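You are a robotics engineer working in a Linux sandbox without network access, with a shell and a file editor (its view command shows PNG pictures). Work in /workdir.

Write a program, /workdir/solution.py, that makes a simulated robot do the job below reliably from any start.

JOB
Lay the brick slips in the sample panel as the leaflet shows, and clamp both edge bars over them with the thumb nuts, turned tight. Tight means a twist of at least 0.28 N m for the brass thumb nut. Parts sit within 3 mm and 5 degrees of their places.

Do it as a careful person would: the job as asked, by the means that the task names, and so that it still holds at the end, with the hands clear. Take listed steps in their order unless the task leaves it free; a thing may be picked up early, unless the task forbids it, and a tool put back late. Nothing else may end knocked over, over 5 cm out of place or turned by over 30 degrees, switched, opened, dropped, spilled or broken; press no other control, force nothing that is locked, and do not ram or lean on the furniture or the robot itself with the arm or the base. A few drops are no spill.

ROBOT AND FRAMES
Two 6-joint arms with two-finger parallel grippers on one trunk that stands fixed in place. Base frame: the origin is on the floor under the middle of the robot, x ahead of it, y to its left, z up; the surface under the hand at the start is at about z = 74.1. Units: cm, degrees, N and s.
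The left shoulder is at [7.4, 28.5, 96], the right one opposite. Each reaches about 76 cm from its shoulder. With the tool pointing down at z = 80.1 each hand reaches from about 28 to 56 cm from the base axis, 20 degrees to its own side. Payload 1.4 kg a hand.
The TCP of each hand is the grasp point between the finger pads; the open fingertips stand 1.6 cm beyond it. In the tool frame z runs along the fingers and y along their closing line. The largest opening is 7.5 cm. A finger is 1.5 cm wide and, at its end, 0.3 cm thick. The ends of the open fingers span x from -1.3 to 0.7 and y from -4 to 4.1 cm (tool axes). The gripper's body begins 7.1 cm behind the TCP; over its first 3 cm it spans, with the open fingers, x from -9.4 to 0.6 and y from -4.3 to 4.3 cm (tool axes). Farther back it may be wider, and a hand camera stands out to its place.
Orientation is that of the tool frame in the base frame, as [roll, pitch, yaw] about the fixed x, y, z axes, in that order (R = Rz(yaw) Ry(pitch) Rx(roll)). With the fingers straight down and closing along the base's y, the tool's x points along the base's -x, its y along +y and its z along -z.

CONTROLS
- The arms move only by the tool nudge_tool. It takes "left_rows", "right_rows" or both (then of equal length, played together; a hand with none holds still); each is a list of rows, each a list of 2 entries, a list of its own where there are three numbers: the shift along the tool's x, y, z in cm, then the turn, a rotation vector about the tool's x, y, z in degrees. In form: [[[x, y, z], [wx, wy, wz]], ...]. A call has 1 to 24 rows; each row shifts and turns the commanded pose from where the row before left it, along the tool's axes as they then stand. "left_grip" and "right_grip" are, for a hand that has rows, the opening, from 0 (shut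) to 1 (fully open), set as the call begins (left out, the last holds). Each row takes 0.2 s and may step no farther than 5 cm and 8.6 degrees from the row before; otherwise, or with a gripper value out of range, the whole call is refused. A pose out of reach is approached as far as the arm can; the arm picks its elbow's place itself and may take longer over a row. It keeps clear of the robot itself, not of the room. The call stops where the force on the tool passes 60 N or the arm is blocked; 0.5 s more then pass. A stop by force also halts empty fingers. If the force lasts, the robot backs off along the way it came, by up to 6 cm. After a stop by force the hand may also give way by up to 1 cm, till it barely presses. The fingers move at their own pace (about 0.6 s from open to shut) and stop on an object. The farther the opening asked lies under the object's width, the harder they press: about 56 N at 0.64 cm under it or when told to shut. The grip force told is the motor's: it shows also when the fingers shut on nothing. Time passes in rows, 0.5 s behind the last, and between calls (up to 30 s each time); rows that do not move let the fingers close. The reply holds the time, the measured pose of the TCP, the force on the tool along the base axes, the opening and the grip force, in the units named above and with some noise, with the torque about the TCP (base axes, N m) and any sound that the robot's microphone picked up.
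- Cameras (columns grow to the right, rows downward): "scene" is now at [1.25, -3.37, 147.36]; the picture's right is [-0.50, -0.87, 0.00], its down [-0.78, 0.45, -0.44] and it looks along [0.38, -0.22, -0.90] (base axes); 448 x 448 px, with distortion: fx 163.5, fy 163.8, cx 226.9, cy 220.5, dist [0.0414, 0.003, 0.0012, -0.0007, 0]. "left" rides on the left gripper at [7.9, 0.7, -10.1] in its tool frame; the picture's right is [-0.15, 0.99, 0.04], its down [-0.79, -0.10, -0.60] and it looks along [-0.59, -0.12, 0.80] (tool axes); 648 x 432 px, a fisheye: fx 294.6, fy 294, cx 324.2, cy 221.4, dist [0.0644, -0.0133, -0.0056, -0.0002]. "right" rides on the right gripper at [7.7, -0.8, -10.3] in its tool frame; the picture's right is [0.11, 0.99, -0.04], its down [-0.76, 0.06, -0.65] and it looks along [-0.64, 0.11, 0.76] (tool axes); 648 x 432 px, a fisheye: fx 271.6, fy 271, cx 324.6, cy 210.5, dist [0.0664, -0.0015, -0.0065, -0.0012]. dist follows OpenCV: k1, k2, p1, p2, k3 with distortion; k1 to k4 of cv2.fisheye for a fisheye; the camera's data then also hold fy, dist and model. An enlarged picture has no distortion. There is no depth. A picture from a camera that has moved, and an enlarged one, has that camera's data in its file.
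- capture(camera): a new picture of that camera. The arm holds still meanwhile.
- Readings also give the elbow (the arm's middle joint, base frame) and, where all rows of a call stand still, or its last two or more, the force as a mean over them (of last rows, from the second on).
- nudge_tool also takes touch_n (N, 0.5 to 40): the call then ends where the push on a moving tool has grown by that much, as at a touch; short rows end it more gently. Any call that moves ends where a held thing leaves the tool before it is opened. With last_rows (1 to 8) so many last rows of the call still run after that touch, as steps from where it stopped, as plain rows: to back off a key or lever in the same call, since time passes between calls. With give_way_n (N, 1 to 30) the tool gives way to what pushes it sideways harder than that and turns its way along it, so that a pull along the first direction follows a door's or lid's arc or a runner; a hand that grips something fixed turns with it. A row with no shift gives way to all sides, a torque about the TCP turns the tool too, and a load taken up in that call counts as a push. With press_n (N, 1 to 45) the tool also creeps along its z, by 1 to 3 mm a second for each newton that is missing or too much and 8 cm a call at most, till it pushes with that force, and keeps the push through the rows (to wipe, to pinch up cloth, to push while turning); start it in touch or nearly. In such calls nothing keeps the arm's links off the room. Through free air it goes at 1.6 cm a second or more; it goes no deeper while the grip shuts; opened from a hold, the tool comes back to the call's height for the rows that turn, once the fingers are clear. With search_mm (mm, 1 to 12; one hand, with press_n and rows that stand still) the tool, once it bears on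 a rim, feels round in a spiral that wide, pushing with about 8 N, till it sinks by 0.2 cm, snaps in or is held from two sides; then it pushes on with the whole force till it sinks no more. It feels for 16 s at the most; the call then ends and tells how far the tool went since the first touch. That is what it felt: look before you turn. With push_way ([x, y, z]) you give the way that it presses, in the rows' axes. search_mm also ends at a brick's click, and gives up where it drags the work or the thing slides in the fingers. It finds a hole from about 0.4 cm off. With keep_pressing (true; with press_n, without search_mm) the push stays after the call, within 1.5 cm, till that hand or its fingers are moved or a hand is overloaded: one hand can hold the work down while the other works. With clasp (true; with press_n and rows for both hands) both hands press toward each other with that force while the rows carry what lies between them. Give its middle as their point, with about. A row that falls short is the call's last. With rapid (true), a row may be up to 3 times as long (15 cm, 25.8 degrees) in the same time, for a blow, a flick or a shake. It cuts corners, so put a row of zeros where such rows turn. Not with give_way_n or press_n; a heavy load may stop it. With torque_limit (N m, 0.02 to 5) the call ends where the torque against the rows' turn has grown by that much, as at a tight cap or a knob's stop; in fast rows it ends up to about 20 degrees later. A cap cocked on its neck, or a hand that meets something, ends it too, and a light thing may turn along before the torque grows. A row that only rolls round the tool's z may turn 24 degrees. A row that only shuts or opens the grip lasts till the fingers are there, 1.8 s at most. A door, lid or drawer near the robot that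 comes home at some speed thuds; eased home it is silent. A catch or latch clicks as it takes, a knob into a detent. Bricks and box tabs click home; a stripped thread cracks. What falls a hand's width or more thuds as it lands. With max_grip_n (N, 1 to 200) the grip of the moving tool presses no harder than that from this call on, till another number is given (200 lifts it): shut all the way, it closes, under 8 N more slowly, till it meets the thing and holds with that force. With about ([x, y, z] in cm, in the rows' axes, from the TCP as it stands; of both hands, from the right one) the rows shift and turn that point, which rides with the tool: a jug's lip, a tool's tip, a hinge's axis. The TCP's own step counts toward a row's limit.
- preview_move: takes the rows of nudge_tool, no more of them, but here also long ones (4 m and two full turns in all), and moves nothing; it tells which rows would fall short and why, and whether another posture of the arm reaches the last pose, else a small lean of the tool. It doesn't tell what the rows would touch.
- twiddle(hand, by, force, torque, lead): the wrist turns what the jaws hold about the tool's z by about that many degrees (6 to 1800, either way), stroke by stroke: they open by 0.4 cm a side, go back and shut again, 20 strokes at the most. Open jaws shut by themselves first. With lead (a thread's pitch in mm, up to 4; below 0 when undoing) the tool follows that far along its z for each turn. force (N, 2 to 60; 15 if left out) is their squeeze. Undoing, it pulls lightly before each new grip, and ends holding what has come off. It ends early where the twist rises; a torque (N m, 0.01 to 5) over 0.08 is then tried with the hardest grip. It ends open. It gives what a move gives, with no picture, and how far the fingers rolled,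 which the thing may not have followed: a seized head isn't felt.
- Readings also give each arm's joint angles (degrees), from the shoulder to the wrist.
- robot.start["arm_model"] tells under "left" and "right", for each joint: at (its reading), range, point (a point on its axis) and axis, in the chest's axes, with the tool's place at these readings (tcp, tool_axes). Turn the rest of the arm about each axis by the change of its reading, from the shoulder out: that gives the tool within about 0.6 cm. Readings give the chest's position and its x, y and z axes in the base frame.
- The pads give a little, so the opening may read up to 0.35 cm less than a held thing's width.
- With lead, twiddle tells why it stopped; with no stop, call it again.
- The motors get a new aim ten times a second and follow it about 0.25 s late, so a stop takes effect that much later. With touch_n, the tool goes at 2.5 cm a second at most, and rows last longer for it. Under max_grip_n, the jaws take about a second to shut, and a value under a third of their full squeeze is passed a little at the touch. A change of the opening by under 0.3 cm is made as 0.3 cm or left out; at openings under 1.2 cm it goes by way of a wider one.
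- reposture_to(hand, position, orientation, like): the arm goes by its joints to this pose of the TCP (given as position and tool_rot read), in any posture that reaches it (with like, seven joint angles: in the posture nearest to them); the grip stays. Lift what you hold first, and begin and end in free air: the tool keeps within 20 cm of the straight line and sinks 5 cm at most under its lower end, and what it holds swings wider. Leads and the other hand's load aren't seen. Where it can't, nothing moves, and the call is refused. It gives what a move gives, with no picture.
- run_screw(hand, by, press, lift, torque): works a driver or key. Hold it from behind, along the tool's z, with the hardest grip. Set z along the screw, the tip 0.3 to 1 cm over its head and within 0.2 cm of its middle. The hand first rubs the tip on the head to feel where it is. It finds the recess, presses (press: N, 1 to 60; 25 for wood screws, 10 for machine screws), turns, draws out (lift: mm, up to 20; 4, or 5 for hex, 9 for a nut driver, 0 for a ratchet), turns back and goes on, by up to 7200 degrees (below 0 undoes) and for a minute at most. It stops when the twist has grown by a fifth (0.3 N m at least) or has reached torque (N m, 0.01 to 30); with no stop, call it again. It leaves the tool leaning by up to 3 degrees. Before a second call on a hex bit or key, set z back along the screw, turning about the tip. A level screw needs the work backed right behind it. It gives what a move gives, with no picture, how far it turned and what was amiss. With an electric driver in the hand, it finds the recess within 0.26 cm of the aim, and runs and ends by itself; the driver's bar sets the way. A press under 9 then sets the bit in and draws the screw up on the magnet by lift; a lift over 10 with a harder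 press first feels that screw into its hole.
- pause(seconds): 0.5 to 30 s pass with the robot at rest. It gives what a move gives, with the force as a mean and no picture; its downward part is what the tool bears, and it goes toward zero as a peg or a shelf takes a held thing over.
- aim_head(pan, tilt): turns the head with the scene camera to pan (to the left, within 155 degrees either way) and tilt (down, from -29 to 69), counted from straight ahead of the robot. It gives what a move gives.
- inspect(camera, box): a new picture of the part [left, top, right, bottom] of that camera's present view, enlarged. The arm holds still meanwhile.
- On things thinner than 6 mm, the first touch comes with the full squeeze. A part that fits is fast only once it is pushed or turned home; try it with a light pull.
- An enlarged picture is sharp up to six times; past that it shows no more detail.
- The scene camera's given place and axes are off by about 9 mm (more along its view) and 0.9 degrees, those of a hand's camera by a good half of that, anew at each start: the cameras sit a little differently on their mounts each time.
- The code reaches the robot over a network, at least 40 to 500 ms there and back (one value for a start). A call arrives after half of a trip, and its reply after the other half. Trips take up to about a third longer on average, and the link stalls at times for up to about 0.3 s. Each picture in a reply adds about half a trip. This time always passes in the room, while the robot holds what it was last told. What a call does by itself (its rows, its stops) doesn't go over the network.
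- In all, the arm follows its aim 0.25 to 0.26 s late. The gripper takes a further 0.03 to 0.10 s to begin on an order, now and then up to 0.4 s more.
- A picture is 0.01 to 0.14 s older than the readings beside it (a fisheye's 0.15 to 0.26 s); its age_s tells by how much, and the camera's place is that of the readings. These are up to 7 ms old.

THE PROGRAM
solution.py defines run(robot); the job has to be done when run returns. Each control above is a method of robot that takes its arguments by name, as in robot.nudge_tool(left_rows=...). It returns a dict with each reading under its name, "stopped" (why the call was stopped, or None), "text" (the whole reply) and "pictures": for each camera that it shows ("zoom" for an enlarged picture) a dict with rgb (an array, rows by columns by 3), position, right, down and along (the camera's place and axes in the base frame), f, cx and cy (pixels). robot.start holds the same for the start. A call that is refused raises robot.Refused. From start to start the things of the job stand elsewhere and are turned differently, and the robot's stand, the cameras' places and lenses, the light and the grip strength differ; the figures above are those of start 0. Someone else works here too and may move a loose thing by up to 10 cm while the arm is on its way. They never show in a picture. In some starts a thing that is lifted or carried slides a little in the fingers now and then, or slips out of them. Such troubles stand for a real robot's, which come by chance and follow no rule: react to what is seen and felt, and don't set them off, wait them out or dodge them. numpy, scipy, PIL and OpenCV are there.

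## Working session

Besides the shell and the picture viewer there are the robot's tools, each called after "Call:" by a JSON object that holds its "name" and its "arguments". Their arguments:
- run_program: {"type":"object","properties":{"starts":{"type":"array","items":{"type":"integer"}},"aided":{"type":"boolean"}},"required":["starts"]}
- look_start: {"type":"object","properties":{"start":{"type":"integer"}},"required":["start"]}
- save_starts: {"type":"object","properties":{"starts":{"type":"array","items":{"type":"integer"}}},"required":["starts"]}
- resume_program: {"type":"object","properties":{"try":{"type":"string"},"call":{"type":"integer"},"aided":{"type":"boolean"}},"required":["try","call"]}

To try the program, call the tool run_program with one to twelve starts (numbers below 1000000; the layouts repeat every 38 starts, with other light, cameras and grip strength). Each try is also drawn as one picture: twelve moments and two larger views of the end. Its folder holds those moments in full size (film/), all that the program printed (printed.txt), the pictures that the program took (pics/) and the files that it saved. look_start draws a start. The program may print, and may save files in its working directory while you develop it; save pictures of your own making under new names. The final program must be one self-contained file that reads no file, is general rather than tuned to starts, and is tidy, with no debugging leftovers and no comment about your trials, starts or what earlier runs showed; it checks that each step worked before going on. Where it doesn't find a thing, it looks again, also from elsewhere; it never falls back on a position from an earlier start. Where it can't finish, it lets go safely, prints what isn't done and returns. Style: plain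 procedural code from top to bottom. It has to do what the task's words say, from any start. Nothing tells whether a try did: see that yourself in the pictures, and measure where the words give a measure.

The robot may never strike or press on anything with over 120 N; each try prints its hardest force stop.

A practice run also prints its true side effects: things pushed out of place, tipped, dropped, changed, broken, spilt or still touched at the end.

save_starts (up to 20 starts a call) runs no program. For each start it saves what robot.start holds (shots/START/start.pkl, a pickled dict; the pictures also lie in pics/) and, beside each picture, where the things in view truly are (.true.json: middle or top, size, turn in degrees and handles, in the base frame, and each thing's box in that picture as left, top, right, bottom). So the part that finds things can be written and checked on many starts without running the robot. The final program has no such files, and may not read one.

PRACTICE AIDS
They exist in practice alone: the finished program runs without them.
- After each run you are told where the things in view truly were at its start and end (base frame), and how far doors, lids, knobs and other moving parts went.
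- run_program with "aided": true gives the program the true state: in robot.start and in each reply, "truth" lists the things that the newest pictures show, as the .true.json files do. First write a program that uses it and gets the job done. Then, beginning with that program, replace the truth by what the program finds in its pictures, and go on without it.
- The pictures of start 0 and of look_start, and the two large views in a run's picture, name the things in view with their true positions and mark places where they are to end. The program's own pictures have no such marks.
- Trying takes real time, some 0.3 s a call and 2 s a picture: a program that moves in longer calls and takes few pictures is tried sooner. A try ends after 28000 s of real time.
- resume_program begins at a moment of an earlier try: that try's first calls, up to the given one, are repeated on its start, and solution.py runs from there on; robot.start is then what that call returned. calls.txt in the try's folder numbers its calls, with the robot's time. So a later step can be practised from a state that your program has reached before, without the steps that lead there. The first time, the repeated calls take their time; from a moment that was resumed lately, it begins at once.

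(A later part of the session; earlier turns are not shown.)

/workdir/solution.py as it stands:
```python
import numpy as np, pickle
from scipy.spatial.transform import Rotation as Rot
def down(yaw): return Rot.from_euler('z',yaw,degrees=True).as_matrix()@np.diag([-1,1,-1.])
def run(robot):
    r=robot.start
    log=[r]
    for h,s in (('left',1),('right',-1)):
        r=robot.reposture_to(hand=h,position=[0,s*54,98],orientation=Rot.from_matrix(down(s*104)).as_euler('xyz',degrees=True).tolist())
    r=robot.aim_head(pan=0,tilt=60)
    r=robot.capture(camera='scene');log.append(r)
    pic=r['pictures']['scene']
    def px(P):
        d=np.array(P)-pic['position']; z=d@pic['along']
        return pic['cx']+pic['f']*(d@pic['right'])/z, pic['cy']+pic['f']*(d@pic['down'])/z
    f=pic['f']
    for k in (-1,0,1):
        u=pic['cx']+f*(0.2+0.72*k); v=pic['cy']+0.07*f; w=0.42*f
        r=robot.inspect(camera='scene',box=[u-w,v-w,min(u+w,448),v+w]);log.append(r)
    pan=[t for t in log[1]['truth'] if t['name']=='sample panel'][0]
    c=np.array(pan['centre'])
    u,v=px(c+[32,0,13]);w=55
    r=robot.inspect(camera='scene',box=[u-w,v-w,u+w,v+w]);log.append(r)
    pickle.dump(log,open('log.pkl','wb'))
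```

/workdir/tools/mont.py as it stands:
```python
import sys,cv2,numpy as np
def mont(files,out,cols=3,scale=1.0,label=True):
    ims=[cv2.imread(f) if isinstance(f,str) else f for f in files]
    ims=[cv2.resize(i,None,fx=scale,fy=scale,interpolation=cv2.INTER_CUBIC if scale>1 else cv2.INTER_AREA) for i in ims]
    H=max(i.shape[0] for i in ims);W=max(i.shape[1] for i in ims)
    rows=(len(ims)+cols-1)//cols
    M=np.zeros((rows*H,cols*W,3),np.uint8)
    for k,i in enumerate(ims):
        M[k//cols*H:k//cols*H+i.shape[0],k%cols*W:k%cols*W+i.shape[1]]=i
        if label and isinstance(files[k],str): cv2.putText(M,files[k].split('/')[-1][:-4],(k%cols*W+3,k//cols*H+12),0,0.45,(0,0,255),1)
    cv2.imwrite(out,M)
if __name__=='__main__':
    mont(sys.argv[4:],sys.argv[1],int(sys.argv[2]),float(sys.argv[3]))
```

Call:
{"name": "run_program", "arguments": {"starts": [0,2,3,4,5,6], "aided": true}}

```text
start 0: the program ran to its end; ended at 7 s after 8 calls; force stops 0; side effects: none; picture: runs/005_start0/film.png
truly, at the start (base frame, cm): sample panel middle [38.7, -32.9, 76.2], turned -103.0 degrees; yellow brick slip middle [39.0, 1.1, 74.8], turned -132.0 degrees; yellow brick slip middle [29.7, -61.9, 74.8], turned -6.0 degrees; red brick slip middle [41.2, 16.2, 74.8], turned 177.0 degrees; red brick slip middle [25.8, -73.3, 74.8], turned 147.0 degrees; brown half slip middle [52.3, -0.8, 74.8], turned 161.0 degrees; brown half slip middle [55.7, 10.6, 74.8], turned 46.0 degrees; brown half slip middle [54.4, -76.7, 74.8], turned -28.0 degrees; brown half slip middle [50.4, -65.8, 74.8], turned -140.0 degrees; edge bar middle [24.2, -14.0, 74.6], turned -14.0 degrees; edge bar middle [23.4, -35.7, 74.6], turned -15.0 degrees; brass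 thumb nut middle [53.1, -49.5, 74.8], turned 83.0 degrees; brass thumb nut middle [56.9, -16.5, 74.8], turned 111.0 degrees; fence nut middle [48.9, 30.4, 74.9], turned -96.0 degrees; cross screwdriver middle [36.0, 39.8, 75.6], turned 55.0 degrees
truly, at the end (base frame, cm): sample panel middle [38.7, -32.9, 76.2], turned -103.0 degrees; yellow brick slip middle [39.0, 1.1, 74.8], turned -132.0 degrees; yellow brick slip middle [29.7, -61.9, 74.8], turned -6.0 degrees; red brick slip middle [41.2, 16.2, 74.8], turned 177.0 degrees; red brick slip middle [25.8, -73.3, 74.8], turned 147.0 degrees; brown half slip middle [52.3, -0.8, 74.8], turned 161.0 degrees; brown half slip middle [55.7, 10.6, 74.8], turned 46.0 degrees; brown half slip middle [54.4, -76.7, 74.8], turned -28.0 degrees; brown half slip middle [50.4, -65.8, 74.8], turned -140.0 degrees; edge bar middle [24.2, -14.0, 74.6], turned -14.0 degrees; edge bar middle [23.4, -35.7, 74.6], turned -15.0 degrees; brass thumb nut middle [53.1, -49.5, 74.8], turned 83.0 degrees; brass thumb nut middle [56.9, -16.5, 74.8], turned 111.0 degrees; cross screwdriver middle [36.0, 39.8, 75.6], turned 55.0 degrees

start 2: the program ran to its end; ended at 9 s after 8 calls; force stops 0; side effects: none; picture: runs/005_start2/film.png
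truly, at the start (base frame, cm): sample panel middle [45.0, -18.7, 75.3], turned -89.0 degrees; yellow brick slip middle [40.2, 14.2, 73.9], turned 173.0 degrees; yellow brick slip middle [36.8, -59.9, 73.9], turned 164.0 degrees; red brick slip middle [36.8, -47.9, 73.9], turned -29.0 degrees; red brick slip middle [45.6, 27.0, 73.9], turned -24.0 degrees; brown half slip middle [72.3, 5.1, 73.9], turned -22.0 degrees; brown half slip middle [64.4, 19.4, 73.9], turned -70.0 degrees; brown half slip middle [71.0, -46.7, 73.9], turned 23.0 degrees; brown half slip middle [59.1, -58.7, 73.9], turned -75.0 degrees; edge bar middle [28.7, -2.4, 73.7], turned -6.0 degrees; edge bar middle [29.2, -26.2, 73.7], turned 1.0 degrees; brass thumb nut middle [56.1, 7.8, 73.9], turned -63.0 degrees; brass thumb nut middle [54.1, -48.7, 73.9], turned 7.0 degrees; fence nut middle [52.4, 43.5, 73.9], turned -125.0 degrees; cross screwdriver middle [44.0, 60.8, 74.8], turned 102.0 degrees; handle knob middle [58.4, 43.0, 75.6], turned -119.0 degrees
truly, at the end (base frame, cm): sample panel middle [45.0, -18.7, 75.3], turned -89.0 degrees; yellow brick slip middle [40.2, 14.2, 73.9], turned 173.0 degrees; yellow brick slip middle [36.8, -59.9, 73.9], turned 164.0 degrees; red brick slip middle [36.8, -47.9, 73.9], turned -29.0 degrees; red brick slip middle [45.6, 27.0, 73.9], turned -24.0 degrees; brown half slip middle [72.3, 5.1, 73.9], turned -22.0 degrees; brown half slip middle [64.4, 19.4, 73.9], turned -70.0 degrees; brown half slip middle [71.0, -46.7, 73.9], turned 23.0 degrees; brown half slip middle [59.1, -58.7, 73.9], turned -75.0 degrees; edge bar middle [28.7, -2.4, 73.7], turned -6.0 degrees; edge bar middle [29.2, -26.2, 73.7], turned 1.0 degrees; brass thumb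 nut middle [56.1, 7.8, 73.9], turned -63.0 degrees; brass thumb nut middle [54.1, -48.7, 73.9], turned 7.0 degrees

start 3: the program ran to its end; ended at 8 s after 8 calls; force stops 0; side effects: none; picture: runs/005_start3/film.png
truly, at the start (base frame, cm): sample panel middle [38.4, -14.8, 75.8], turned -95.0 degrees; yellow brick slip middle [33.3, 24.9, 74.4], turned -7.0 degrees; yellow brick slip middle [28.5, -45.0, 74.4], turned 8.0 degrees; red brick slip middle [34.3, 15.9, 74.4], turned -12.0 degrees; red brick slip middle [29.4, -61.2, 74.4], turned 142.0 degrees; brown half slip middle [57.2, 7.5, 74.4], turned -113.0 degrees; brown half slip middle [34.4, 36.2, 74.4], turned -109.0 degrees; brown half slip middle [59.3, -42.6, 74.4], turned 7.0 degrees; brown half slip middle [52.2, -57.6, 74.4], turned -150.0 degrees; edge bar middle [24.8, -1.5, 74.1], turned -5.0 degrees; edge bar middle [21.9, -25.5, 74.1], turned -5.0 degrees; brass thumb nut middle [52.1, 17.8, 74.4], turned -47.0 degrees; brass thumb nut middle [36.4, -50.8, 74.4], turned 133.0 degrees; leaflet middle [68.6, -17.3, 86.3], turned -95.0 degrees; fence nut middle [46.3, 46.8, 74.3], turned -141.0 degrees
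truly, at the end (base frame, cm): sample panel middle [38.4, -14.8, 75.8], turned -95.0 degrees; yellow brick slip middle [33.3, 24.9, 74.4], turned -7.0 degrees; yellow brick slip middle [28.5, -45.0, 74.4], turned 8.0 degrees; red brick slip middle [34.3, 15.9, 74.4], turned -12.0 degrees; red brick slip middle [29.4, -61.2, 74.4], turned 142.0 degrees; brown half slip middle [57.2, 7.5, 74.4], turned -113.0 degrees; brown half slip middle [34.4, 36.2, 74.4], turned -109.0 degrees; brown half slip middle [59.3, -42.6, 74.4], turned 7.0 degrees; brown half slip middle [52.2, -57.6, 74.4], turned -150.0 degrees; edge bar middle [24.8, -1.5, 74.1], turned -5.0 degrees; edge bar middle [21.9, -25.5, 74.1], turned -5.0 degrees; brass thumb nut middle [52.1, 17.8, 74.4], turned -47.0 degrees; brass thumb nut middle [36.4, -50.8, 74.4], turned 133.0 degrees; cross screwdriver middle [38.7, 62.4, 75.1], turned 82.0 degrees

start 4: the program ran to its end; ended at 8 s after 8 calls; force stops 0; side effects: none; picture: runs/005_start4/film.png
truly, at the start (base frame, cm): sample panel middle [35.6, -31.4, 75.4], turned -94.0 degrees; yellow brick slip middle [32.1, -61.7, 73.8], turned -180.0 degrees; yellow brick slip middle [36.1, -1.8, 73.8], turned 174.0 degrees; red brick slip middle [34.1, 8.9, 73.8], turned -13.0 degrees; red brick slip middle [24.2, -72.4, 73.8], turned -14.0 degrees; brown half slip middle [32.0, 20.7, 73.8], turned 0.0 degrees; brown half slip middle [56.2, -0.3, 73.8], turned -159.0 degrees; brown half slip middle [56.2, -58.5, 73.8], turned -3.0 degrees; brown half slip middle [44.9, -74.1, 73.8], turned -41.0 degrees; edge bar middle [20.6, -16.6, 73.6], turned -7.0 degrees; edge bar middle [18.9, -44.3, 73.6], turned -9.0 degrees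; brass thumb nut middle [56.6, -12.2, 73.8], turned 17.0 degrees; brass thumb nut middle [46.2, -63.6, 73.8], turned 5.0 degrees; fence nut middle [45.8, 29.6, 73.8], turned -123.0 degrees
truly, at the end (base frame, cm): sample panel middle [35.6, -31.4, 75.4], turned -94.0 degrees; yellow brick slip middle [32.1, -61.7, 73.8], turned -180.0 degrees; yellow brick slip middle [36.1, -1.8, 73.8], turned 174.0 degrees; red brick slip middle [34.1, 8.9, 73.8], turned -13.0 degrees; red brick slip middle [24.2, -72.4, 73.8], turned -14.0 degrees; brown half slip middle [32.0, 20.7, 73.8], turned 0.0 degrees; brown half slip middle [56.2, -0.3, 73.8], turned -159.0 degrees; brown half slip middle [56.2, -58.5, 73.8], turned -3.0 degrees; brown half slip middle [44.9, -74.1, 73.8], turned -41.0 degrees; edge bar middle [20.6, -16.6, 73.6], turned -7.0 degrees; edge bar middle [18.9, -44.3, 73.6], turned -9.0 degrees; brass thumb nut middle [56.6, -12.2, 73.8], turned 17.0 degrees; brass thumb nut middle [46.2, -63.6, 73.8], turned 5.0 degrees; cross screwdriver middle [38.8, 46.7, 74.5], turned 43.0 degrees

start 5: the program ran to its end; ended at 8 s after 8 calls; force stops 0; side effects: none; picture: runs/005_start5/film.png
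truly, at the start (base frame, cm): sample panel middle [37.0, -19.5, 76.1], turned -95.0 degrees; yellow brick slip middle [28.4, -48.4, 74.6], turned 174.0 degrees; yellow brick slip middle [32.8, 11.8, 74.6], turned 160.0 degrees; red brick slip middle [31.0, 32.5, 74.6], turned 106.0 degrees; red brick slip middle [25.0, -65.1, 74.6], turned -80.0 degrees; brown half slip middle [46.4, 20.5, 74.6], turned 117.0 degrees; brown half slip middle [72.1, 1.6, 74.6], turned -67.0 degrees; brown half slip middle [52.5, -43.1, 74.6], turned 94.0 degrees; brown half slip middle [55.6, -55.4, 74.6], turned 157.0 degrees; edge bar middle [22.2, -4.2, 74.3], turned 2.0 degrees; edge bar middle [20.0, -28.5, 74.3], turned -2.0 degrees; brass thumb nut middle [54.6, -1.2, 74.6], turned -48.0 degrees; brass thumb nut middle [50.0, -29.0, 74.6], turned -170.0 degrees; leaflet middle [71.0, -28.6, 86.4], turned -89.0 degrees
truly, at the end (base frame, cm): sample panel middle [37.0, -19.5, 76.1], turned -95.0 degrees; yellow brick slip middle [28.4, -48.4, 74.6], turned 174.0 degrees; yellow brick slip middle [32.8, 11.8, 74.6], turned 160.0 degrees; red brick slip middle [31.0, 32.5, 74.6], turned 106.0 degrees; red brick slip middle [25.0, -65.1, 74.6], turned -80.0 degrees; brown half slip middle [46.4, 20.5, 74.6], turned 117.0 degrees; brown half slip middle [72.1, 1.6, 74.6], turned -67.0 degrees; brown half slip middle [52.5, -43.1, 74.6], turned 94.0 degrees; brown half slip middle [55.6, -55.4, 74.6], turned 157.0 degrees; edge bar middle [22.2, -4.2, 74.3], turned 2.0 degrees; edge bar middle [20.0, -28.5, 74.3], turned -2.0 degrees; brass thumb nut middle [54.6, -1.2, 74.6], turned -48.0 degrees; brass thumb nut middle [50.0, -29.0, 74.6], turned -170.0 degrees; cross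 screwdriver middle [31.7, 57.4, 75.4], turned 95.0 degrees

start 6: the program ran to its end; ended at 9 s after 8 calls; force stops 0; side effects: none; picture: runs/005_start6/film.png
truly, at the start (base frame, cm): sample panel middle [37.1, -26.7, 76.8], turned -95.0 degrees; yellow brick slip middle [45.7, 20.8, 75.5], turned -20.0 degrees; yellow brick slip middle [26.5, -54.9, 75.5], turned 10.0 degrees; red brick slip middle [28.8, -66.2, 75.5], turned 171.0 degrees; red brick slip middle [21.7, -39.3, 75.5], turned -96.0 degrees; brown half slip middle [75.1, -8.8, 75.5], turned -128.0 degrees; brown half slip middle [43.4, 9.0, 75.5], turned -80.0 degrees; brown half slip middle [64.9, -66.7, 75.5], turned -138.0 degrees; brown half slip middle [45.8, -68.7, 75.5], turned 3.0 degrees; edge bar middle [22.2, -17.3, 75.3], turned -4.0 degrees; edge bar middle [29.2, 10.4, 75.3], turned -7.0 degrees; brass thumb nut middle [57.7, -16.1, 75.5], turned 34.0 degrees; brass thumb nut middle [59.4, -20.9, 75.5], turned 169.0 degrees
truly, at the end (base frame, cm): sample panel middle [37.1, -26.7, 76.8], turned -95.0 degrees; yellow brick slip middle [45.7, 20.8, 75.5], turned -20.0 degrees; yellow brick slip middle [26.5, -54.9, 75.5], turned 10.0 degrees; red brick slip middle [28.8, -66.2, 75.5], turned 171.0 degrees; red brick slip middle [21.7, -39.3, 75.5], turned -96.0 degrees; brown half slip middle [75.1, -8.8, 75.5], turned -128.0 degrees; brown half slip middle [43.4, 9.0, 75.5], turned -80.0 degrees; brown half slip middle [64.9, -66.7, 75.5], turned -138.0 degrees; brown half slip middle [45.8, -68.7, 75.5], turned 3.0 degrees; edge bar middle [22.2, -17.3, 75.3], turned -4.0 degrees; edge bar middle [29.2, 10.4, 75.3], turned -7.0 degrees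; brass thumb nut middle [57.7, -16.1, 75.5], turned 34.0 degrees; brass thumb nut middle [59.4, -20.9, 75.5], turned 169.0 degrees
```

```bash
ls /workdir/runs
```

```text
002_start1
004_start1
005_start0
005_start2
005_start3
005_start4
005_start5
005_start6
```

```bash
cd /workdir; ls runs/005_start0/pics; python3 tools/mont.py /tmp/a.png 3 1.2 runs/005_start*/pics/009_zoom.png; python3 tools/mont.py /tmp/b.png 3 1.2 runs/005_start{0,4,6}/pics/00{6,7,8}_zoom.png
```

```text
000_left.json
000_left.png
000_right.json
000_right.png
000_scene.json
000_scene.png
005_scene.json
005_scene.png
006_zoom.json
006_zoom.png
007_zoom.json
007_zoom.png
008_zoom.json
008_zoom.png
009_zoom.json
009_zoom.png
```

View /tmp/a.png

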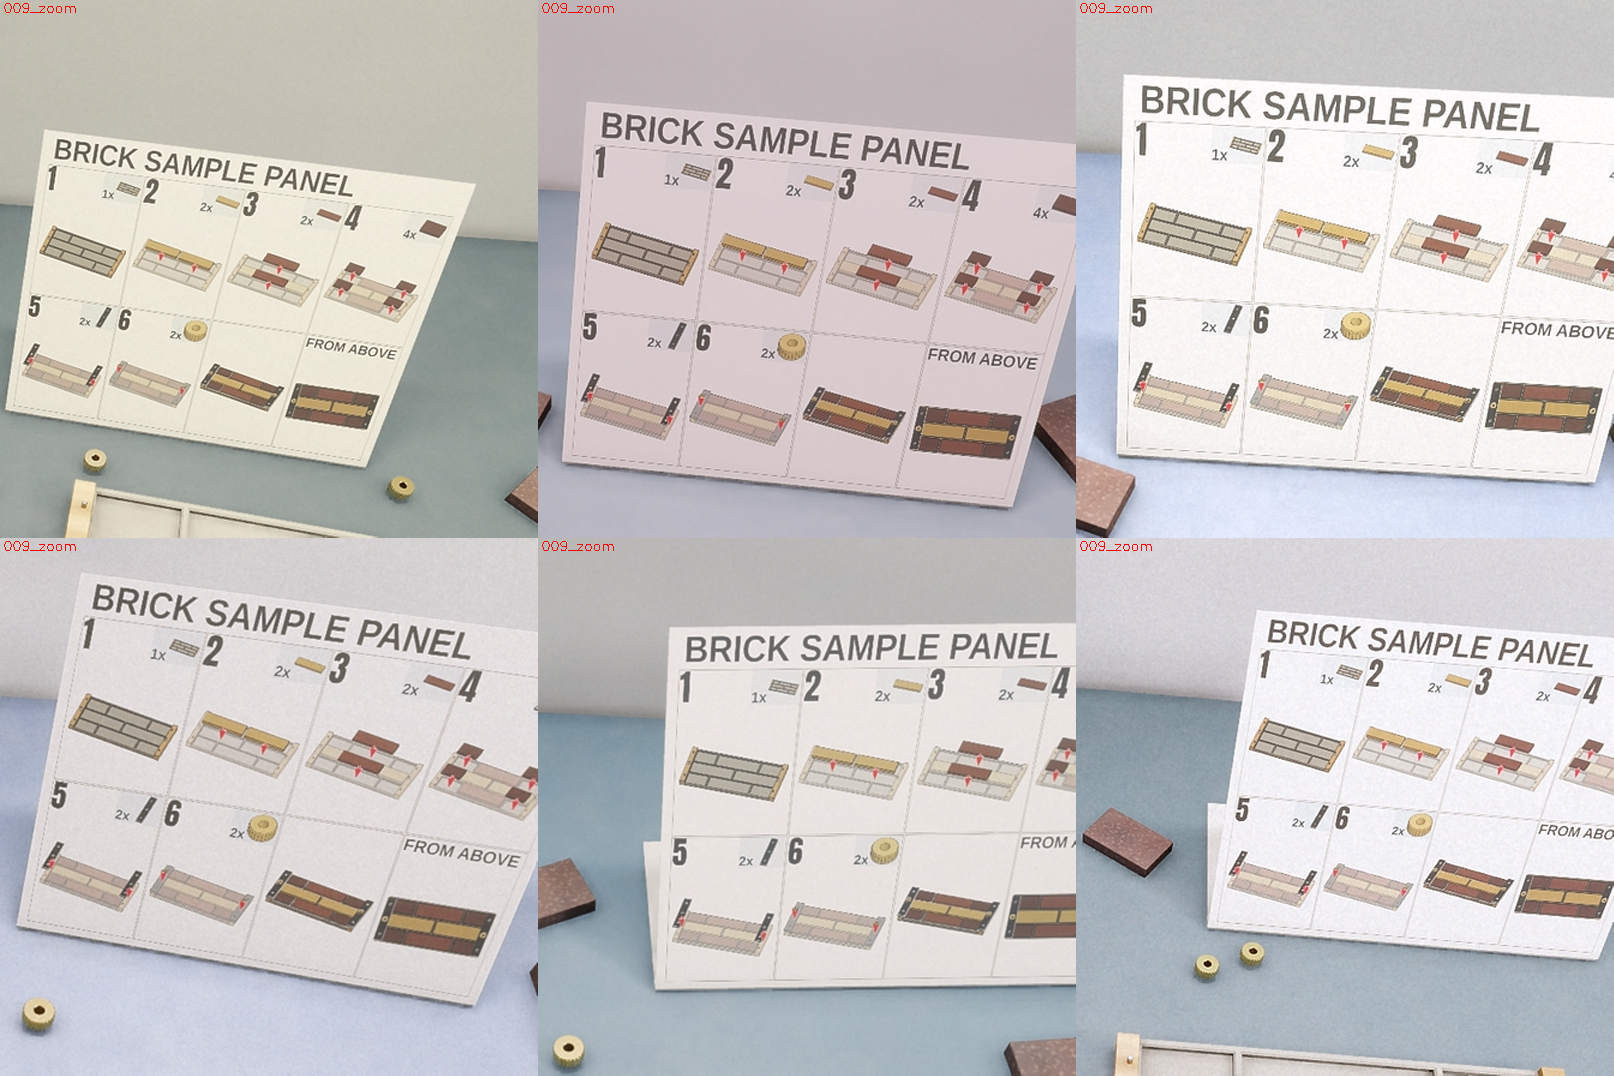

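View /tmp/b.png

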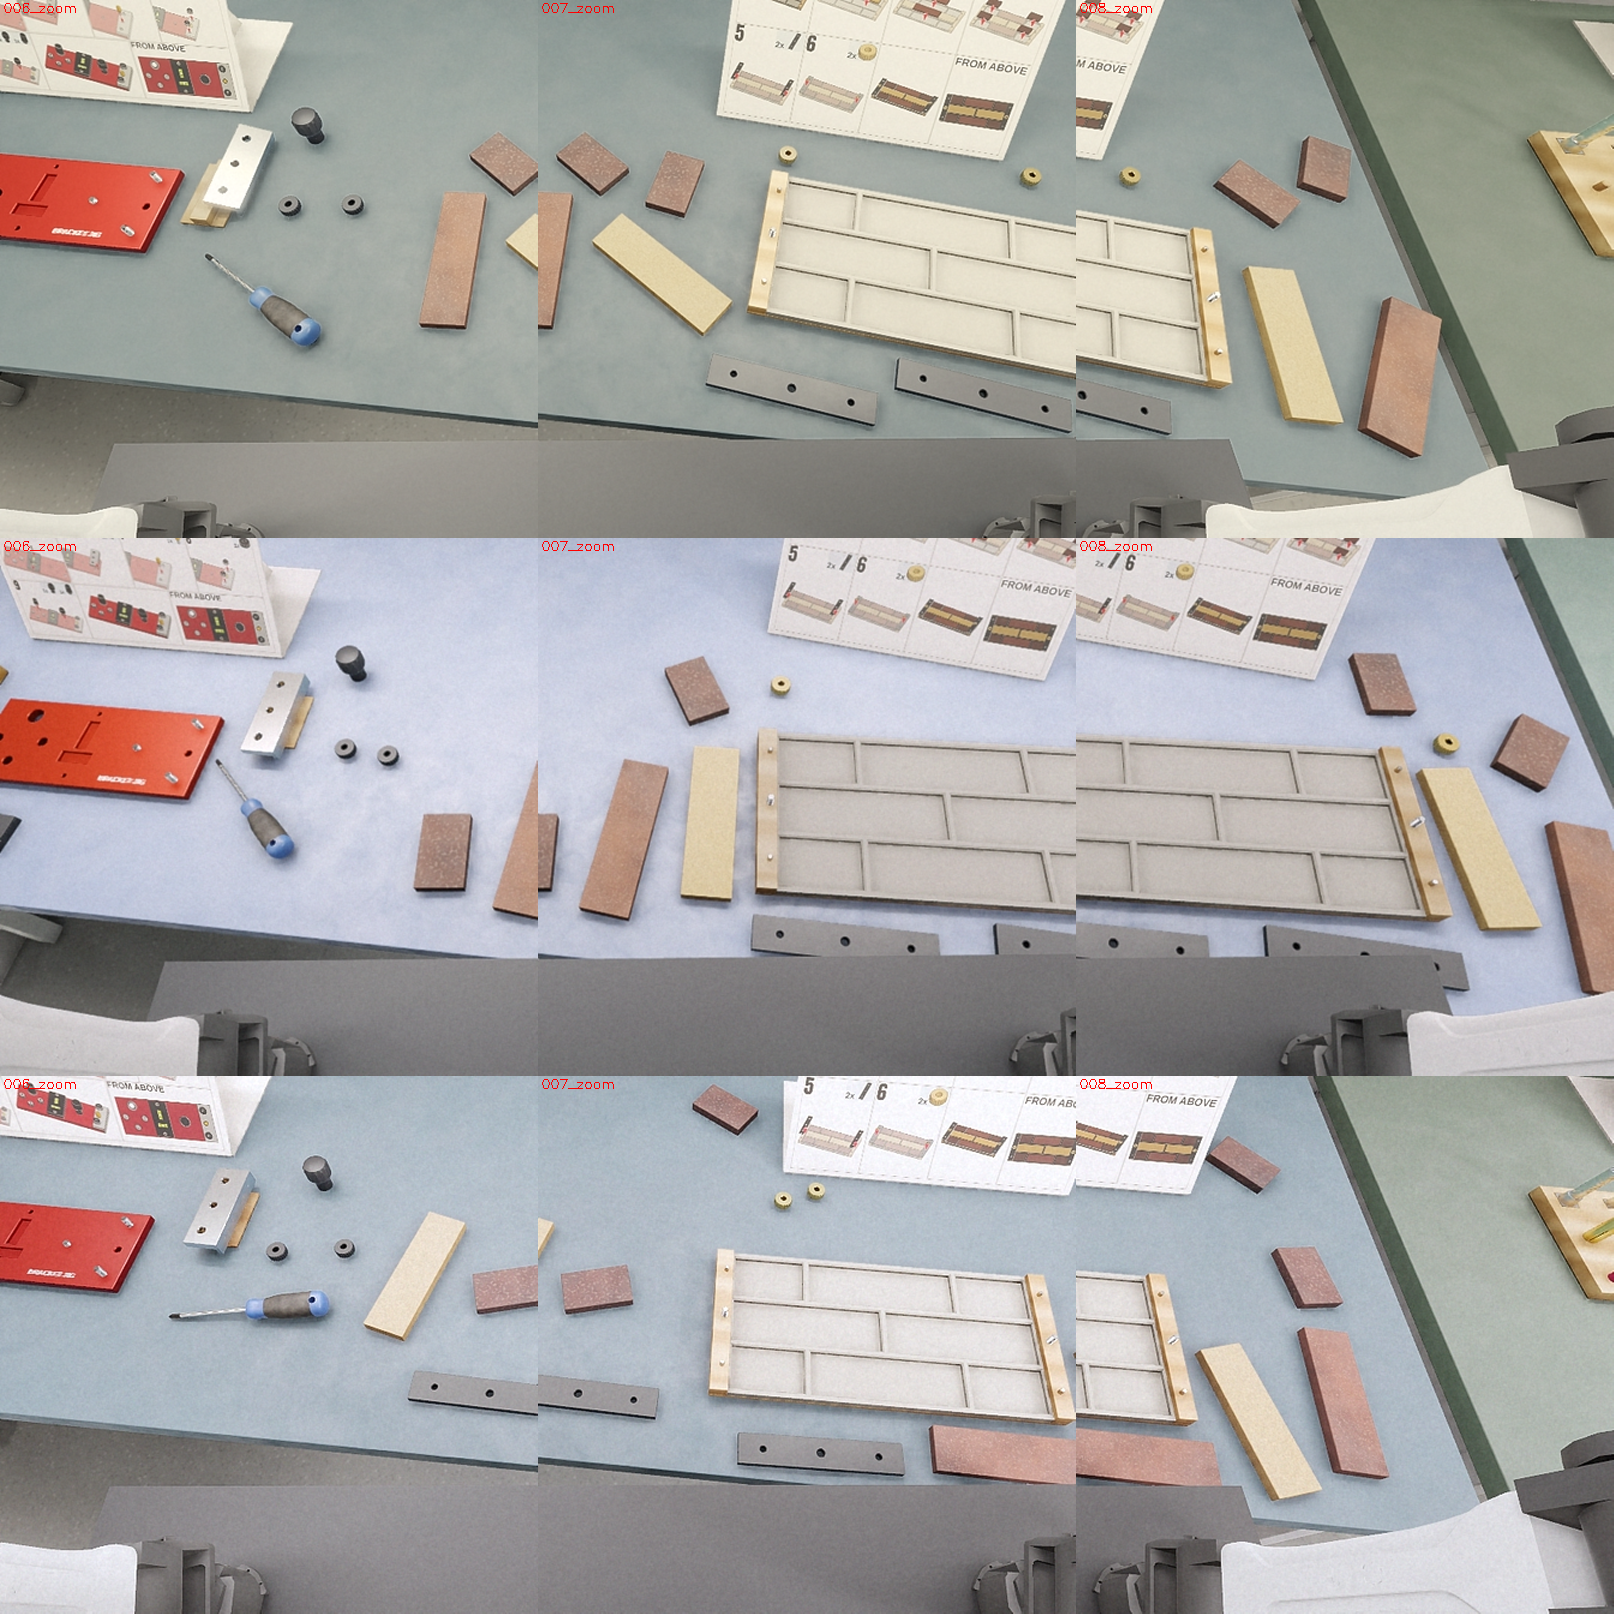

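```bash
cd /workdir; mkdir -p src exp; cat > exp/base.py <<'E'
import numpy as np, pickle, cv2
from scipy.spatial.transform import Rotation as Rot
SIDE={'left':1,'right':-1}
def rot(v): return Rot.from_rotvec(np.radians(v)).as_matrix()
def frame(R,p):
    T=np.eye(4);T[:3,:3]=R;T[:3,3]=p;return T
def inv(T): return frame(T[:3,:3].T,-T[:3,:3].T@T[:3,3])
def read(r,h): return frame(Rot.from_euler('xyz',r[h+'_tool_rot'],degrees=True).as_matrix(),r[h+'_position'])
def tool(p,yaw=0,tilt=0,lean=0):
    return frame(rot([0,0,yaw])@rot([0,-tilt,0])@rot([lean,0,0])@np.diag([-1,1,-1.]),p)
def rows_to(A,B,step=3.0,ang=7.0,nmin=1):
    rv=Rot.from_matrix(A[:3,:3].T@B[:3,:3]).as_rotvec(degrees=True); d=B[:3,3]-A[:3,3]
    n=int(max(nmin,np.ceil(np.linalg.norm(d)/step),np.ceil(np.linalg.norm(rv)/ang)))
    return [[((A[:3,:3]@rot(rv*i/n)).T@d/n).tolist(),(rv/n).tolist()] for i in range(n)]
def diff(A,B): return np.round(np.r_[B[:3,3]-A[:3,3],Rot.from_matrix(B[:3,:3]@A[:3,:3].T).as_rotvec(degrees=True)],2)
def repost(robot,h,T):
    return robot.reposture_to(hand=h,position=T[:3,3].tolist(),orientation=Rot.from_matrix(T[:3,:3]).as_euler('xyz',degrees=True).tolist())
Z=[[0,0,0],[0,0,0]]
np.set_printoptions(suppress=True,precision=3,linewidth=160)
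E
cat > exp/e1.py <<'E'
def run(robot):
    log=[robot.start]
    c=np.array([t for t in robot.start['truth'] if t['name']=='sample panel'][0]['centre'])
    r=repost(robot,'left',tool([0,54,98],104))
    for h in ('right','left'):
        s=SIDE[h]
        cmd=tool([c[0]-3,c[1]+s*10,90],-10*s)
        r=repost(robot,h,cmd); print('repost',diff(cmd,read(r,h)))
        def go(T,extra=0,**k):
            nonlocal cmd
            rows=rows_to(cmd,T)+[Z]*extra
            for i in range(0,len(rows),24):
                r=robot.nudge_tool(**{h+'_rows':rows[i:i+24]},**k)
            cmd=T; r['cmd']=T; r['hand']=h
            print(r['t'],T[:3,3],diff(cmd,read(r,h)),r[h+'_force'],r['stopped'],list(r['pictures']))
            return r
        if h=='right':
            for i in range(3): r=go(cmd)
            print(r['text'])
            for d in ([.1,0,0],[-.1,0,0],[0,.1,0],[0,-.1,0],[0,0,.1],[0,0,-.1]):
                print(d)
                for i in range(5):
                    r=go(frame(np.eye(3),d)@cmd)
        poses=[(0,0,84,0,0,0),(0,8,82,0,0,0),(0,20,84,0,0,0),(0,20,84,-60,0,0),(0,20,84,-90,0,0),(0,10,82,-90,0,0),(-7,10,82,-90,0,0),(-7,10,82,-90,15,0),(-7,10,82,-90,0,15),(-7,15,90,-90,0,0),(-7,15,84,-45,0,0),(-7,15,84,0,0,0),(-7,15,84,45,0,0),(-15,15,84,0,0,0),(-15,15,84,0,25,0),(0,15,84,0,25,0),(5,18,84,-20,45,0)]
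        if h=='right': poses+=[(0,5,84,90,0,0),(7,0,82,-90,0,0),(0,-10,82,-90,0,0)]
        else: poses=poses[2:5]+poses[9:]
        for x,y,z,yaw,tilt,lean in poses:
            T=tool([c[0]+x-(5 if s>0 else 0),c[1]+s*y,z],s*yaw,tilt,s*lean)
            r=go(T,2)
            if h not in r['pictures']:
                q=robot.capture(camera=h); r['pictures']=q['pictures']; 
                print([k for k in q])
            log.append(r)
        go(frame(np.eye(3),[0,0,8])@cmd)
        r=repost(robot,h,tool([0,s*54,98],s*104))
    pickle.dump(log,open('log.pkl','wb'))
E
cat exp/base.py exp/e1.py > solution.py
```

```text
(no output)
```

Call:
{"name": "run_program", "arguments": {"starts": [1], "aided": true}}

```text
start 1: the program crashed; ended at 90 s after 79 calls; force stops 0; side effects: none; picture: runs/006_start1/film.png
truly, at the start (base frame, cm): sample panel middle [42.6, -17.7, 76.9], turned -84.0 degrees; yellow brick slip middle [34.6, 29.2, 75.3], turned 86.0 degrees; yellow brick slip middle [38.9, -58.4, 75.3], turned 16.0 degrees; red brick slip middle [33.5, 13.3, 75.3], turned -1.0 degrees; red brick slip middle [39.3, -47.7, 75.3], turned -1.0 degrees; brown half slip middle [45.6, 26.8, 75.3], turned -179.0 degrees; brown half slip middle [62.5, 18.1, 75.3], turned -18.0 degrees; brown half slip middle [71.1, -43.7, 75.3], turned 169.0 degrees; brown half slip middle [59.6, -58.6, 75.3], turned 84.0 degrees; edge bar middle [24.1, -5.2, 75.0], turned 6.0 degrees; edge bar middle [28.3, -31.0, 75.0], turned 8.0 degrees; brass thumb nut middle [59.0, -15.8, 75.3], turned 70.0 degrees; brass thumb nut middle [60.0, -20.7, 75.3], turned 54.0 degrees; leaflet middle [72.9, -14.7, 88.5], turned -84.0 degrees; fence nut middle [39.2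, 45.9, 75.2], turned -129.0 degrees
truly, at the end (base frame, cm): sample panel middle [42.6, -17.7, 76.9], turned -84.0 degrees; yellow brick slip middle [34.6, 29.2, 75.3], turned 86.0 degrees; yellow brick slip middle [38.9, -58.4, 75.3], turned 16.0 degrees; red brick slip middle [33.5, 13.3, 75.3], turned -1.0 degrees; red brick slip middle [39.3, -47.7, 75.3], turned -1.0 degrees; brown half slip middle [45.6, 26.8, 75.3], turned -179.0 degrees; brown half slip middle [62.5, 18.1, 75.3], turned -18.0 degrees; brown half slip middle [71.1, -43.7, 75.3], turned 169.0 degrees; brown half slip middle [59.6, -58.6, 75.3], turned 84.0 degrees; edge bar middle [24.1, -5.2, 75.0], turned 6.0 degrees; edge bar middle [28.3, -31.0, 75.0], turned 8.0 degrees; brass thumb nut middle [59.0, -15.8, 75.3], turned 70.0 degrees; brass thumb nut middle [60.0, -20.7, 75.3], turned 54.0 degrees; cross screwdriver middle [22.5, 52.2, 76.0], turned 103.0 degrees; fence nut middle [38.5, 52.4, 75.2], turned -25.0 degrees; fence nut middle [39.2, 45.9, 75.2], turned -129.0 degrees
0. ] [-0.14 -0.04  0.27 -0.1  -0.3   0.  ] [-2.6, 0.8, 0.5] None []
['stopped', 'text', 'taken', 'truth', 'pictures']
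56.9 [ 35.6 -32.7  84. ] [-0.31  0.09  0.09 -0.07  0.35  0.4 ] [-2.6, 0.7, 0.6] None []
['stopped', 'text', 'taken', 'truth', 'pictures']
59.6 [ 35.6 -32.7  84. ] [-0.13  0.15 -0.01 -0.2  -0.1   0.5 ] [-1.7, -0.2, -1.0] None []
['stopped', 'text', 'taken', 'truth', 'pictures']
62.3 [ 35.6 -32.7  84. ] [ 0.09  0.08 -0.29 -0.07  0.64  0.4 ] [3.0, 0.3, -0.7] None []
['stopped', 'text', 'taken', 'truth', 'pictures']
65.0 [ 27.6 -32.7  84. ] [-0.06  0.   -0.04  0.    0.7  -0.7 ] [3.0, -0.7, -0.9] None []
['stopped', 'text', 'taken', 'truth', 'pictures']
67.2 [ 27.6 -32.7  84. ] [ 0.1  -0.08  0.02 -0.18  0.6  -0.18] [2.1, 1.7, 0.9] None []
['stopped', 'text', 'taken', 'truth', 'pictures']
69.5 [ 42.6 -32.7  84. ] [ 0.   -0.06  0.15  0.18 -0.5   0.09] [-5.0, -0.4, -0.3] None []
['stopped', 'text', 'taken', 'truth', 'pictures']
71.8 [ 47.6 -35.7  84. ] [ 0.15  0.    0.4  -0.23 -0.19 -0.38] [-0.6, 1.4, 1.3] None []
['stopped', 'text', 'taken', 'truth', 'pictures']
76.5 [ 42.6 -22.7  84. ] [ 0.04 -0.22  0.18 -0.3  -0.5   0.1 ] [-1.0, -0.9, 0.3] None []
['stopped', 'text', 'taken', 'truth', 'pictures']
83.7 [ 49.6 -17.7  82. ] [-0.06 -0.12 -0.33  0.1   0.3  -0.6 ] [0.8, -0.1, 0.6] None []
['stopped', 'text', 'taken', 'truth', 'pictures']
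86.0 [42.6 -7.7 82. ] [-0.01 -0.08 -0.67 -0.1   1.   -0.  ] [3.5, 2.0, -0.1] None []
['stopped', 'text', 'taken', 'truth', 'pictures']
87.5 [42.6 -7.7 90. ] [-0.06 -0.28 -0.93 -0.3   1.1  -0.  ] [-1.9, -2.5, -1.4] None []
Traceback (most recent call last):
  File "solution.py", line 27, in run
    r=repost(robot,h,cmd); print('repost',diff(cmd,read(r,h)))
  File "solution.py", line 17, in repost
    return robot.reposture_to(hand=h,position=T[:3,3].tolist(),orientation=Rot.from_matrix(T[:3,:3]).as_euler('xyz',degrees=True).tolist())
           ~~~~~~~~~~~~~~~~~~^^^^^^^^^^^^^^^^^^^^^^^^^^^^^^^^^^^^^^^^^^^^^^^^^^^^^^^^^^^^^^^^^^^^^^^^^^^^^^^^^^^^^^^^^^^^^^^^^^^^^^^^^^^^^^
Refused: it found no way there; nothing moved
```

```bash
cd /workdir; cut -c1-200 runs/006_start1/printed.txt | grep -v "^\['st"
```

```text
repost [ 0.12  0.08  0.26  0.25 -0.26  0.  ]
4.2 [ 39.6 -27.7  90. ] [ 0.12  0.08  0.26  0.25 -0.26  0.  ] [-1.2, -0.1, 0.8] None []
5.1 [ 39.6 -27.7  90. ] [ 0.12  0.08  0.26  0.25 -0.26  0.  ] [-0.5, 0.2, 0.0] None []
6.0 [ 39.6 -27.7  90. ] [ 0.12  0.08  0.26  0.25 -0.26  0.  ] [-0.9, 0.4, 0.4] None []
t: 6.0
left_position: [0.06, 54.36, 97.91]
left_tool_rot: [-179.9, 0.3, -76.0]
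left_force: [0.5, 3.5, 1.2]
left_mean force: [-0.05, 3.68, 1.41]
left_wrist_torque: [0.04, -0.01, 0.03]
left_opening: 7.49
left_gripper_force: 0.0
left_joint angles: [-103.8, 4.6, 0.0, 99.9, 75.2, 89.9, 0.2]
left_elbow: [4.99, 34.0, 122.31]
right_position: [39.72, -27.62, 90.26]
right_tool_rot: [179.8, 0.3, -170.0]
right_force: [-0.9, 0.4, 0.4]
right_mean force: [-0.72, 0.42, 0.39]
right_wrist_torque: [-0.02, -0.01, -0.03]
right_opening: 7.49
right_gripper_force: 0.1
right_joint angles: [4.6, 25.7, 0.0, 90.7, 63.4, 89.8, -5.4]
right_elbow: [19.41, -28.88, 119.8]
right joints allow a turn about the tool's z of: [130.0, -110.0]
chest position: [-0.0, -0.01, 95.99]
chest axes: [[1.0, 0.0, 0.0], [0.0, 1.0, 0.0], [0.0, 0.0, 1.0]]
head pan, tilt: [-8.8, 62.0]
[0.1, 0, 0]
6.9 [ 39.7 -27.7  90. ] [ 0.02  0.08  0.26  0.25 -0.26  0.  ] [-0.6, -0.1, 0.3] None []
7.7 [ 39.8 -27.7  90. ] [-0.1   0.08  0.22  0.21 -0.06  0.  ] [-3.4, -0.4, -0.7] None []
8.6 [ 39.9 -27.7  90. ] [-0.13  0.08  0.18  0.21 -0.06  0.  ] [-4.9, 0.5, -0.7] None []
9.5 [ 40.  -27.7  90. ] [-0.22  0.08  0.1   0.2   0.03 -0.  ] [-7.0, -0.8, -0.7] None []
10.3 [ 40.1 -27.7  90. ] [-0.12  0.1   0.13  0.23 -0.16  0.  ] [-8.1, -0.8, -0.8] None []
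[-0.1, 0, 0]
11.2 [ 40.  -27.7  90. ] [-0.03  0.05  0.12  0.23 -0.16  0.  ] [-2.7, 1.0, -0.4] None []
12.1 [ 39.9 -27.7  90. ] [ 0.09  0.07  0.13  0.23 -0.16  0.1 ] [0.8, 0.6, 0.6] None []
12.9 [ 39.8 -27.7  90. ] [ 0.18  0.08  0.12  0.23 -0.16  0.1 ] [1.9, 0.8, 1.2] None []
13.9 [ 39.7 -27.7  90. ] [ 0.05  0.1  -0.03  0.16  0.23  0.1 ] [7.2, 1.6, 0.5] None []
14.8 [ 39.6 -27.7  90. ] [-0.08  0.07 -0.27  0.19  0.64  0.1 ] [4.4, 0.6, 0.2] None []
[0, 0.1, 0]
15.7 [ 39.6 -27.6  90. ] [-0.12  0.06 -0.37  0.19  0.64  0.2 ] [4.2, -0.1, 0.3] None []
16.6 [ 39.6 -27.5  90. ] [-0.15  0.03 -0.39  0.17  0.74  0.2 ] [2.5, -0.8, -0.3] None []
17.4 [ 39.6 -27.4  90. ] [-0.15 -0.09 -0.39  0.17  0.74  0.2 ] [2.8, -0.4, -0.2] None []
18.3 [ 39.6 -27.3  90. ] [-0.15 -0.14 -0.39  0.17  0.74  0.1 ] [2.7, -0.8, 0.0] None []
19.1 [ 39.6 -27.2  90. ] [-0.13 -0.17 -0.38  0.17  0.74  0.1 ] [2.1, -0.4, -0.1] None []
[0, -0.1, 0]
20.0 [ 39.6 -27.3  90. ] [-0.12 -0.09 -0.38  0.19  0.64  0.1 ] [2.7, 0.4, -0.1] None []
20.9 [ 39.6 -27.4  90. ] [-0.14 -0.07 -0.35  0.17  0.74  0.1 ] [0.7, -0.4, -0.8] None []
21.8 [ 39.6 -27.5  90. ] [-0.12 -0.06 -0.36  0.19  0.64 -0.1 ] [4.2, 0.0, -0.1] None []
22.6 [ 39.6 -27.6  90. ] [-0.12  0.02 -0.36  0.19  0.64 -0.  ] [3.1, 1.0, -0.3] None []
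23.5 [ 39.6 -27.7  90. ] [-0.15  0.09 -0.34  0.17  0.74 -0.  ] [2.5, 0.7, -0.7] None []
[0, 0, 0.1]
24.4 [ 39.6 -27.7  90.1] [-0.14  0.1  -0.45  0.17  0.74 -0.  ] [3.9, 1.2, -0.4] None []
25.2 [ 39.6 -27.7  90.2] [-0.17  0.12 -0.44  0.19  0.64 -0.  ] [2.4, 0.2, -1.3] None []
26.1 [ 39.6 -27.7  90.3] [-0.22  0.12 -0.54  0.17  0.74 -0.  ] [1.8, 0.8, -1.6] None []
27.0 [ 39.6 -27.7  90.4] [-0.29  0.08 -0.6   0.14  0.94 -0.  ] [0.3, 1.1, -1.6] None []
27.8 [ 39.6 -27.7  90.5] [-0.25  0.08 -0.6   0.16  0.84 -0.  ] [0.5, -0.1, -1.9] None []
[0, 0, -0.1]
28.7 [ 39.6 -27.7  90.4] [-0.16  0.11 -0.46  0.19  0.64 -0.  ] [-1.0, 0.6, -2.3] None []
29.6 [ 39.6 -27.7  90.3] [-0.13  0.09 -0.37  0.19  0.64 -0.  ] [-0.5, -0.3, -1.4] None []
30.5 [ 39.6 -27.7  90.2] [-0.12  0.09 -0.27  0.09  0.63 -0.  ] [0.9, 1.1, -1.3] None []
31.3 [ 39.6 -27.7  90.1] [-0.1   0.09 -0.2   0.11  0.53 -0.  ] [0.9, 0.7, -0.5] None []
32.2 [ 39.6 -27.7  90. ] [-0.02  0.12 -0.12  0.14  0.33 -0.  ] [3.7, 0.5, -0.2] None []
34.3 [ 42.6 -17.7  84. ] [-0.23 -0.19  0.11  0.3   0.2   0.3 ] [-3.7, -2.3, -0.2] None []
36.2 [ 42.6 -25.7  82. ] [-0.23 -0.01 -0.5   0.    0.9  -0.1 ] [3.3, 1.1, -1.4] None []
38.5 [ 42.6 -37.7  84. ] [-0.34  0.01 -0.45 -0.1   0.6  -0.1 ] [0.1, 0.2, -1.9] None []
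41.6 [ 42.6 -37.7  84. ] [-0.02 -0.1  -0.41  0.09  0.76 -0.6 ] [3.8, -1.2, -0.9] None []
44.0 [ 42.6 -37.7  84. ] [-0.15 -0.08 -0.34  0.    0.8  -0.5 ] [3.5, -0.8, -0.9] None []
46.1 [ 42.6 -27.7  82. ] [-0.04  0.02  0.2   0.3  -0.2  -0.  ] [-0.7, -0.5, 1.4] None []
48.0 [ 35.6 -27.7  82. ] [-0.04 -0.05 -0.27  0.2   0.9  -0.1 ] [3.6, 0.4, -1.5] None []
49.9 [ 35.6 -27.7  82. ] [ 0.11 -0.02 -0.22 -0.4   0.29  0.08] [2.5, 0.0, -1.1] None []
52.0 [ 35.6 -27.7  82. ] [-0.07  0.   -0.16  0.1   0.6   0.2 ] [2.9, -0.7, -0.2] None []
54.1 [ 35.6 -32.7  90. ] [-0.14 -0.04  0.27 -0.1  -0.3   0.  ] [-2.6, 0.8, 0.5] None []
56.9 [ 35.6 -32.7  84. ] [-0.31  0.09  0.09 -0.07  0.35  0.4 ] [-2.6, 0.7, 0.6] None []
59.6 [ 35.6 -32.7  84. ] [-0.13  0.15 -0.01 -0.2  -0.1   0.5 ] [-1.7, -0.2, -1.0] None []
62.3 [ 35.6 -32.7  84. ] [ 0.09  0.08 -0.29 -0.07  0.64  0.4 ] [3.0, 0.3, -0.7] None []
65.0 [ 27.6 -32.7  84. ] [-0.06  0.   -0.04  0.    0.7  -0.7 ] [3.0, -0.7, -0.9] None []
67.2 [ 27.6 -32.7  84. ] [ 0.1  -0.08  0.02 -0.18  0.6  -0.18] [2.1, 1.7, 0.9] None []
69.5 [ 42.6 -32.7  84. ] [ 0.   -0.06  0.15  0.18 -0.5   0.09] [-5.0, -0.4, -0.3] None []
71.8 [ 47.6 -35.7  84. ] [ 0.15  0.    0.4  -0.23 -0.19 -0.38] [-0.6, 1.4, 1.3] None []
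76.5 [ 42.6 -22.7  84. ] [ 0.04 -0.22  0.18 -0.3  -0.5   0.1 ] [-1.0, -0.9, 0.3] None []
83.7 [ 49.6 -17.7  82. ] [-0.06 -0.12 -0.33  0.1   0.3  -0.6 ] [0.8, -0.1, 0.6] None []
86.0 [42.6 -7.7 82. ] [-0.01 -0.08 -0.67 -0.1   1.   -0.  ] [3.5, 2.0, -0.1] None []
87.5 [42.6 -7.7 90. ] [-0.06 -0.28 -0.93 -0.3   1.1  -0.  ] [-1.9, -2.5, -1.4] None []
Traceback (most recent call last):
  File "solution.py", line 27, in run
    r=repost(robot,h,cmd); print('repost',diff(cmd,read(r,h)))
  File "solution.py", line 17, in repost
    return robot.reposture_to(hand=h,position=T[:3,3].tolist(),orientation=Rot.from_matrix(T[:3,:3]).as_euler('xyz',degrees=True).tolist())
           ~~~~~~~~~~~~~~~~~~^^^^^^^^^^^^^^^^^^^^^^^^^^^^^^^^^^^^^^^^^^^^^^^^^^^^^^^^^^^^^^^^^^^^^^^^^^^^^^^^^^^^^^^^^^^^^^^^^^^^^^^^^^^^^^
Refused: it found no way there; nothing moved
```

```bash
cd /workdir; ls runs/006_start1/pics/*png | tr '\n' ' '; F=($(ls runs/006_start1/pics/*right.png)); python3 tools/mont.py /tmp/a.png 2 1.0 ${F[1]} ${F[3]} ${F[5]} ${F[7]} ${F[14]} ${F[17]}
```

```text
runs/006_start1/pics/000_left.png runs/006_start1/pics/000_right.png runs/006_start1/pics/000_scene.png runs/006_start1/pics/043_right.png runs/006_start1/pics/045_right.png runs/006_start1/pics/048_right.png runs/006_start1/pics/051_right.png runs/006_start1/pics/053_right.png runs/006_start1/pics/055_right.png runs/006_start1/pics/058_right.png runs/006_start1/pics/060_right.png runs/006_start1/pics/062_right.png runs/006_start1/pics/065_right.png runs/006_start1/pics/067_right.png runs/006_start1/pics/070_right.png runs/006_start1/pics/072_right.png runs/006_start1/pics/075_right.png runs/006_start1/pics/077_right.png runs/006_start1/pics/079_right.png runs/006_start1/pics/082_right.png runs/006_start1/pics/084_right.png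 runs/006_start1/pics/088_right.png runs/006_start1/pics/090_right.png 
```

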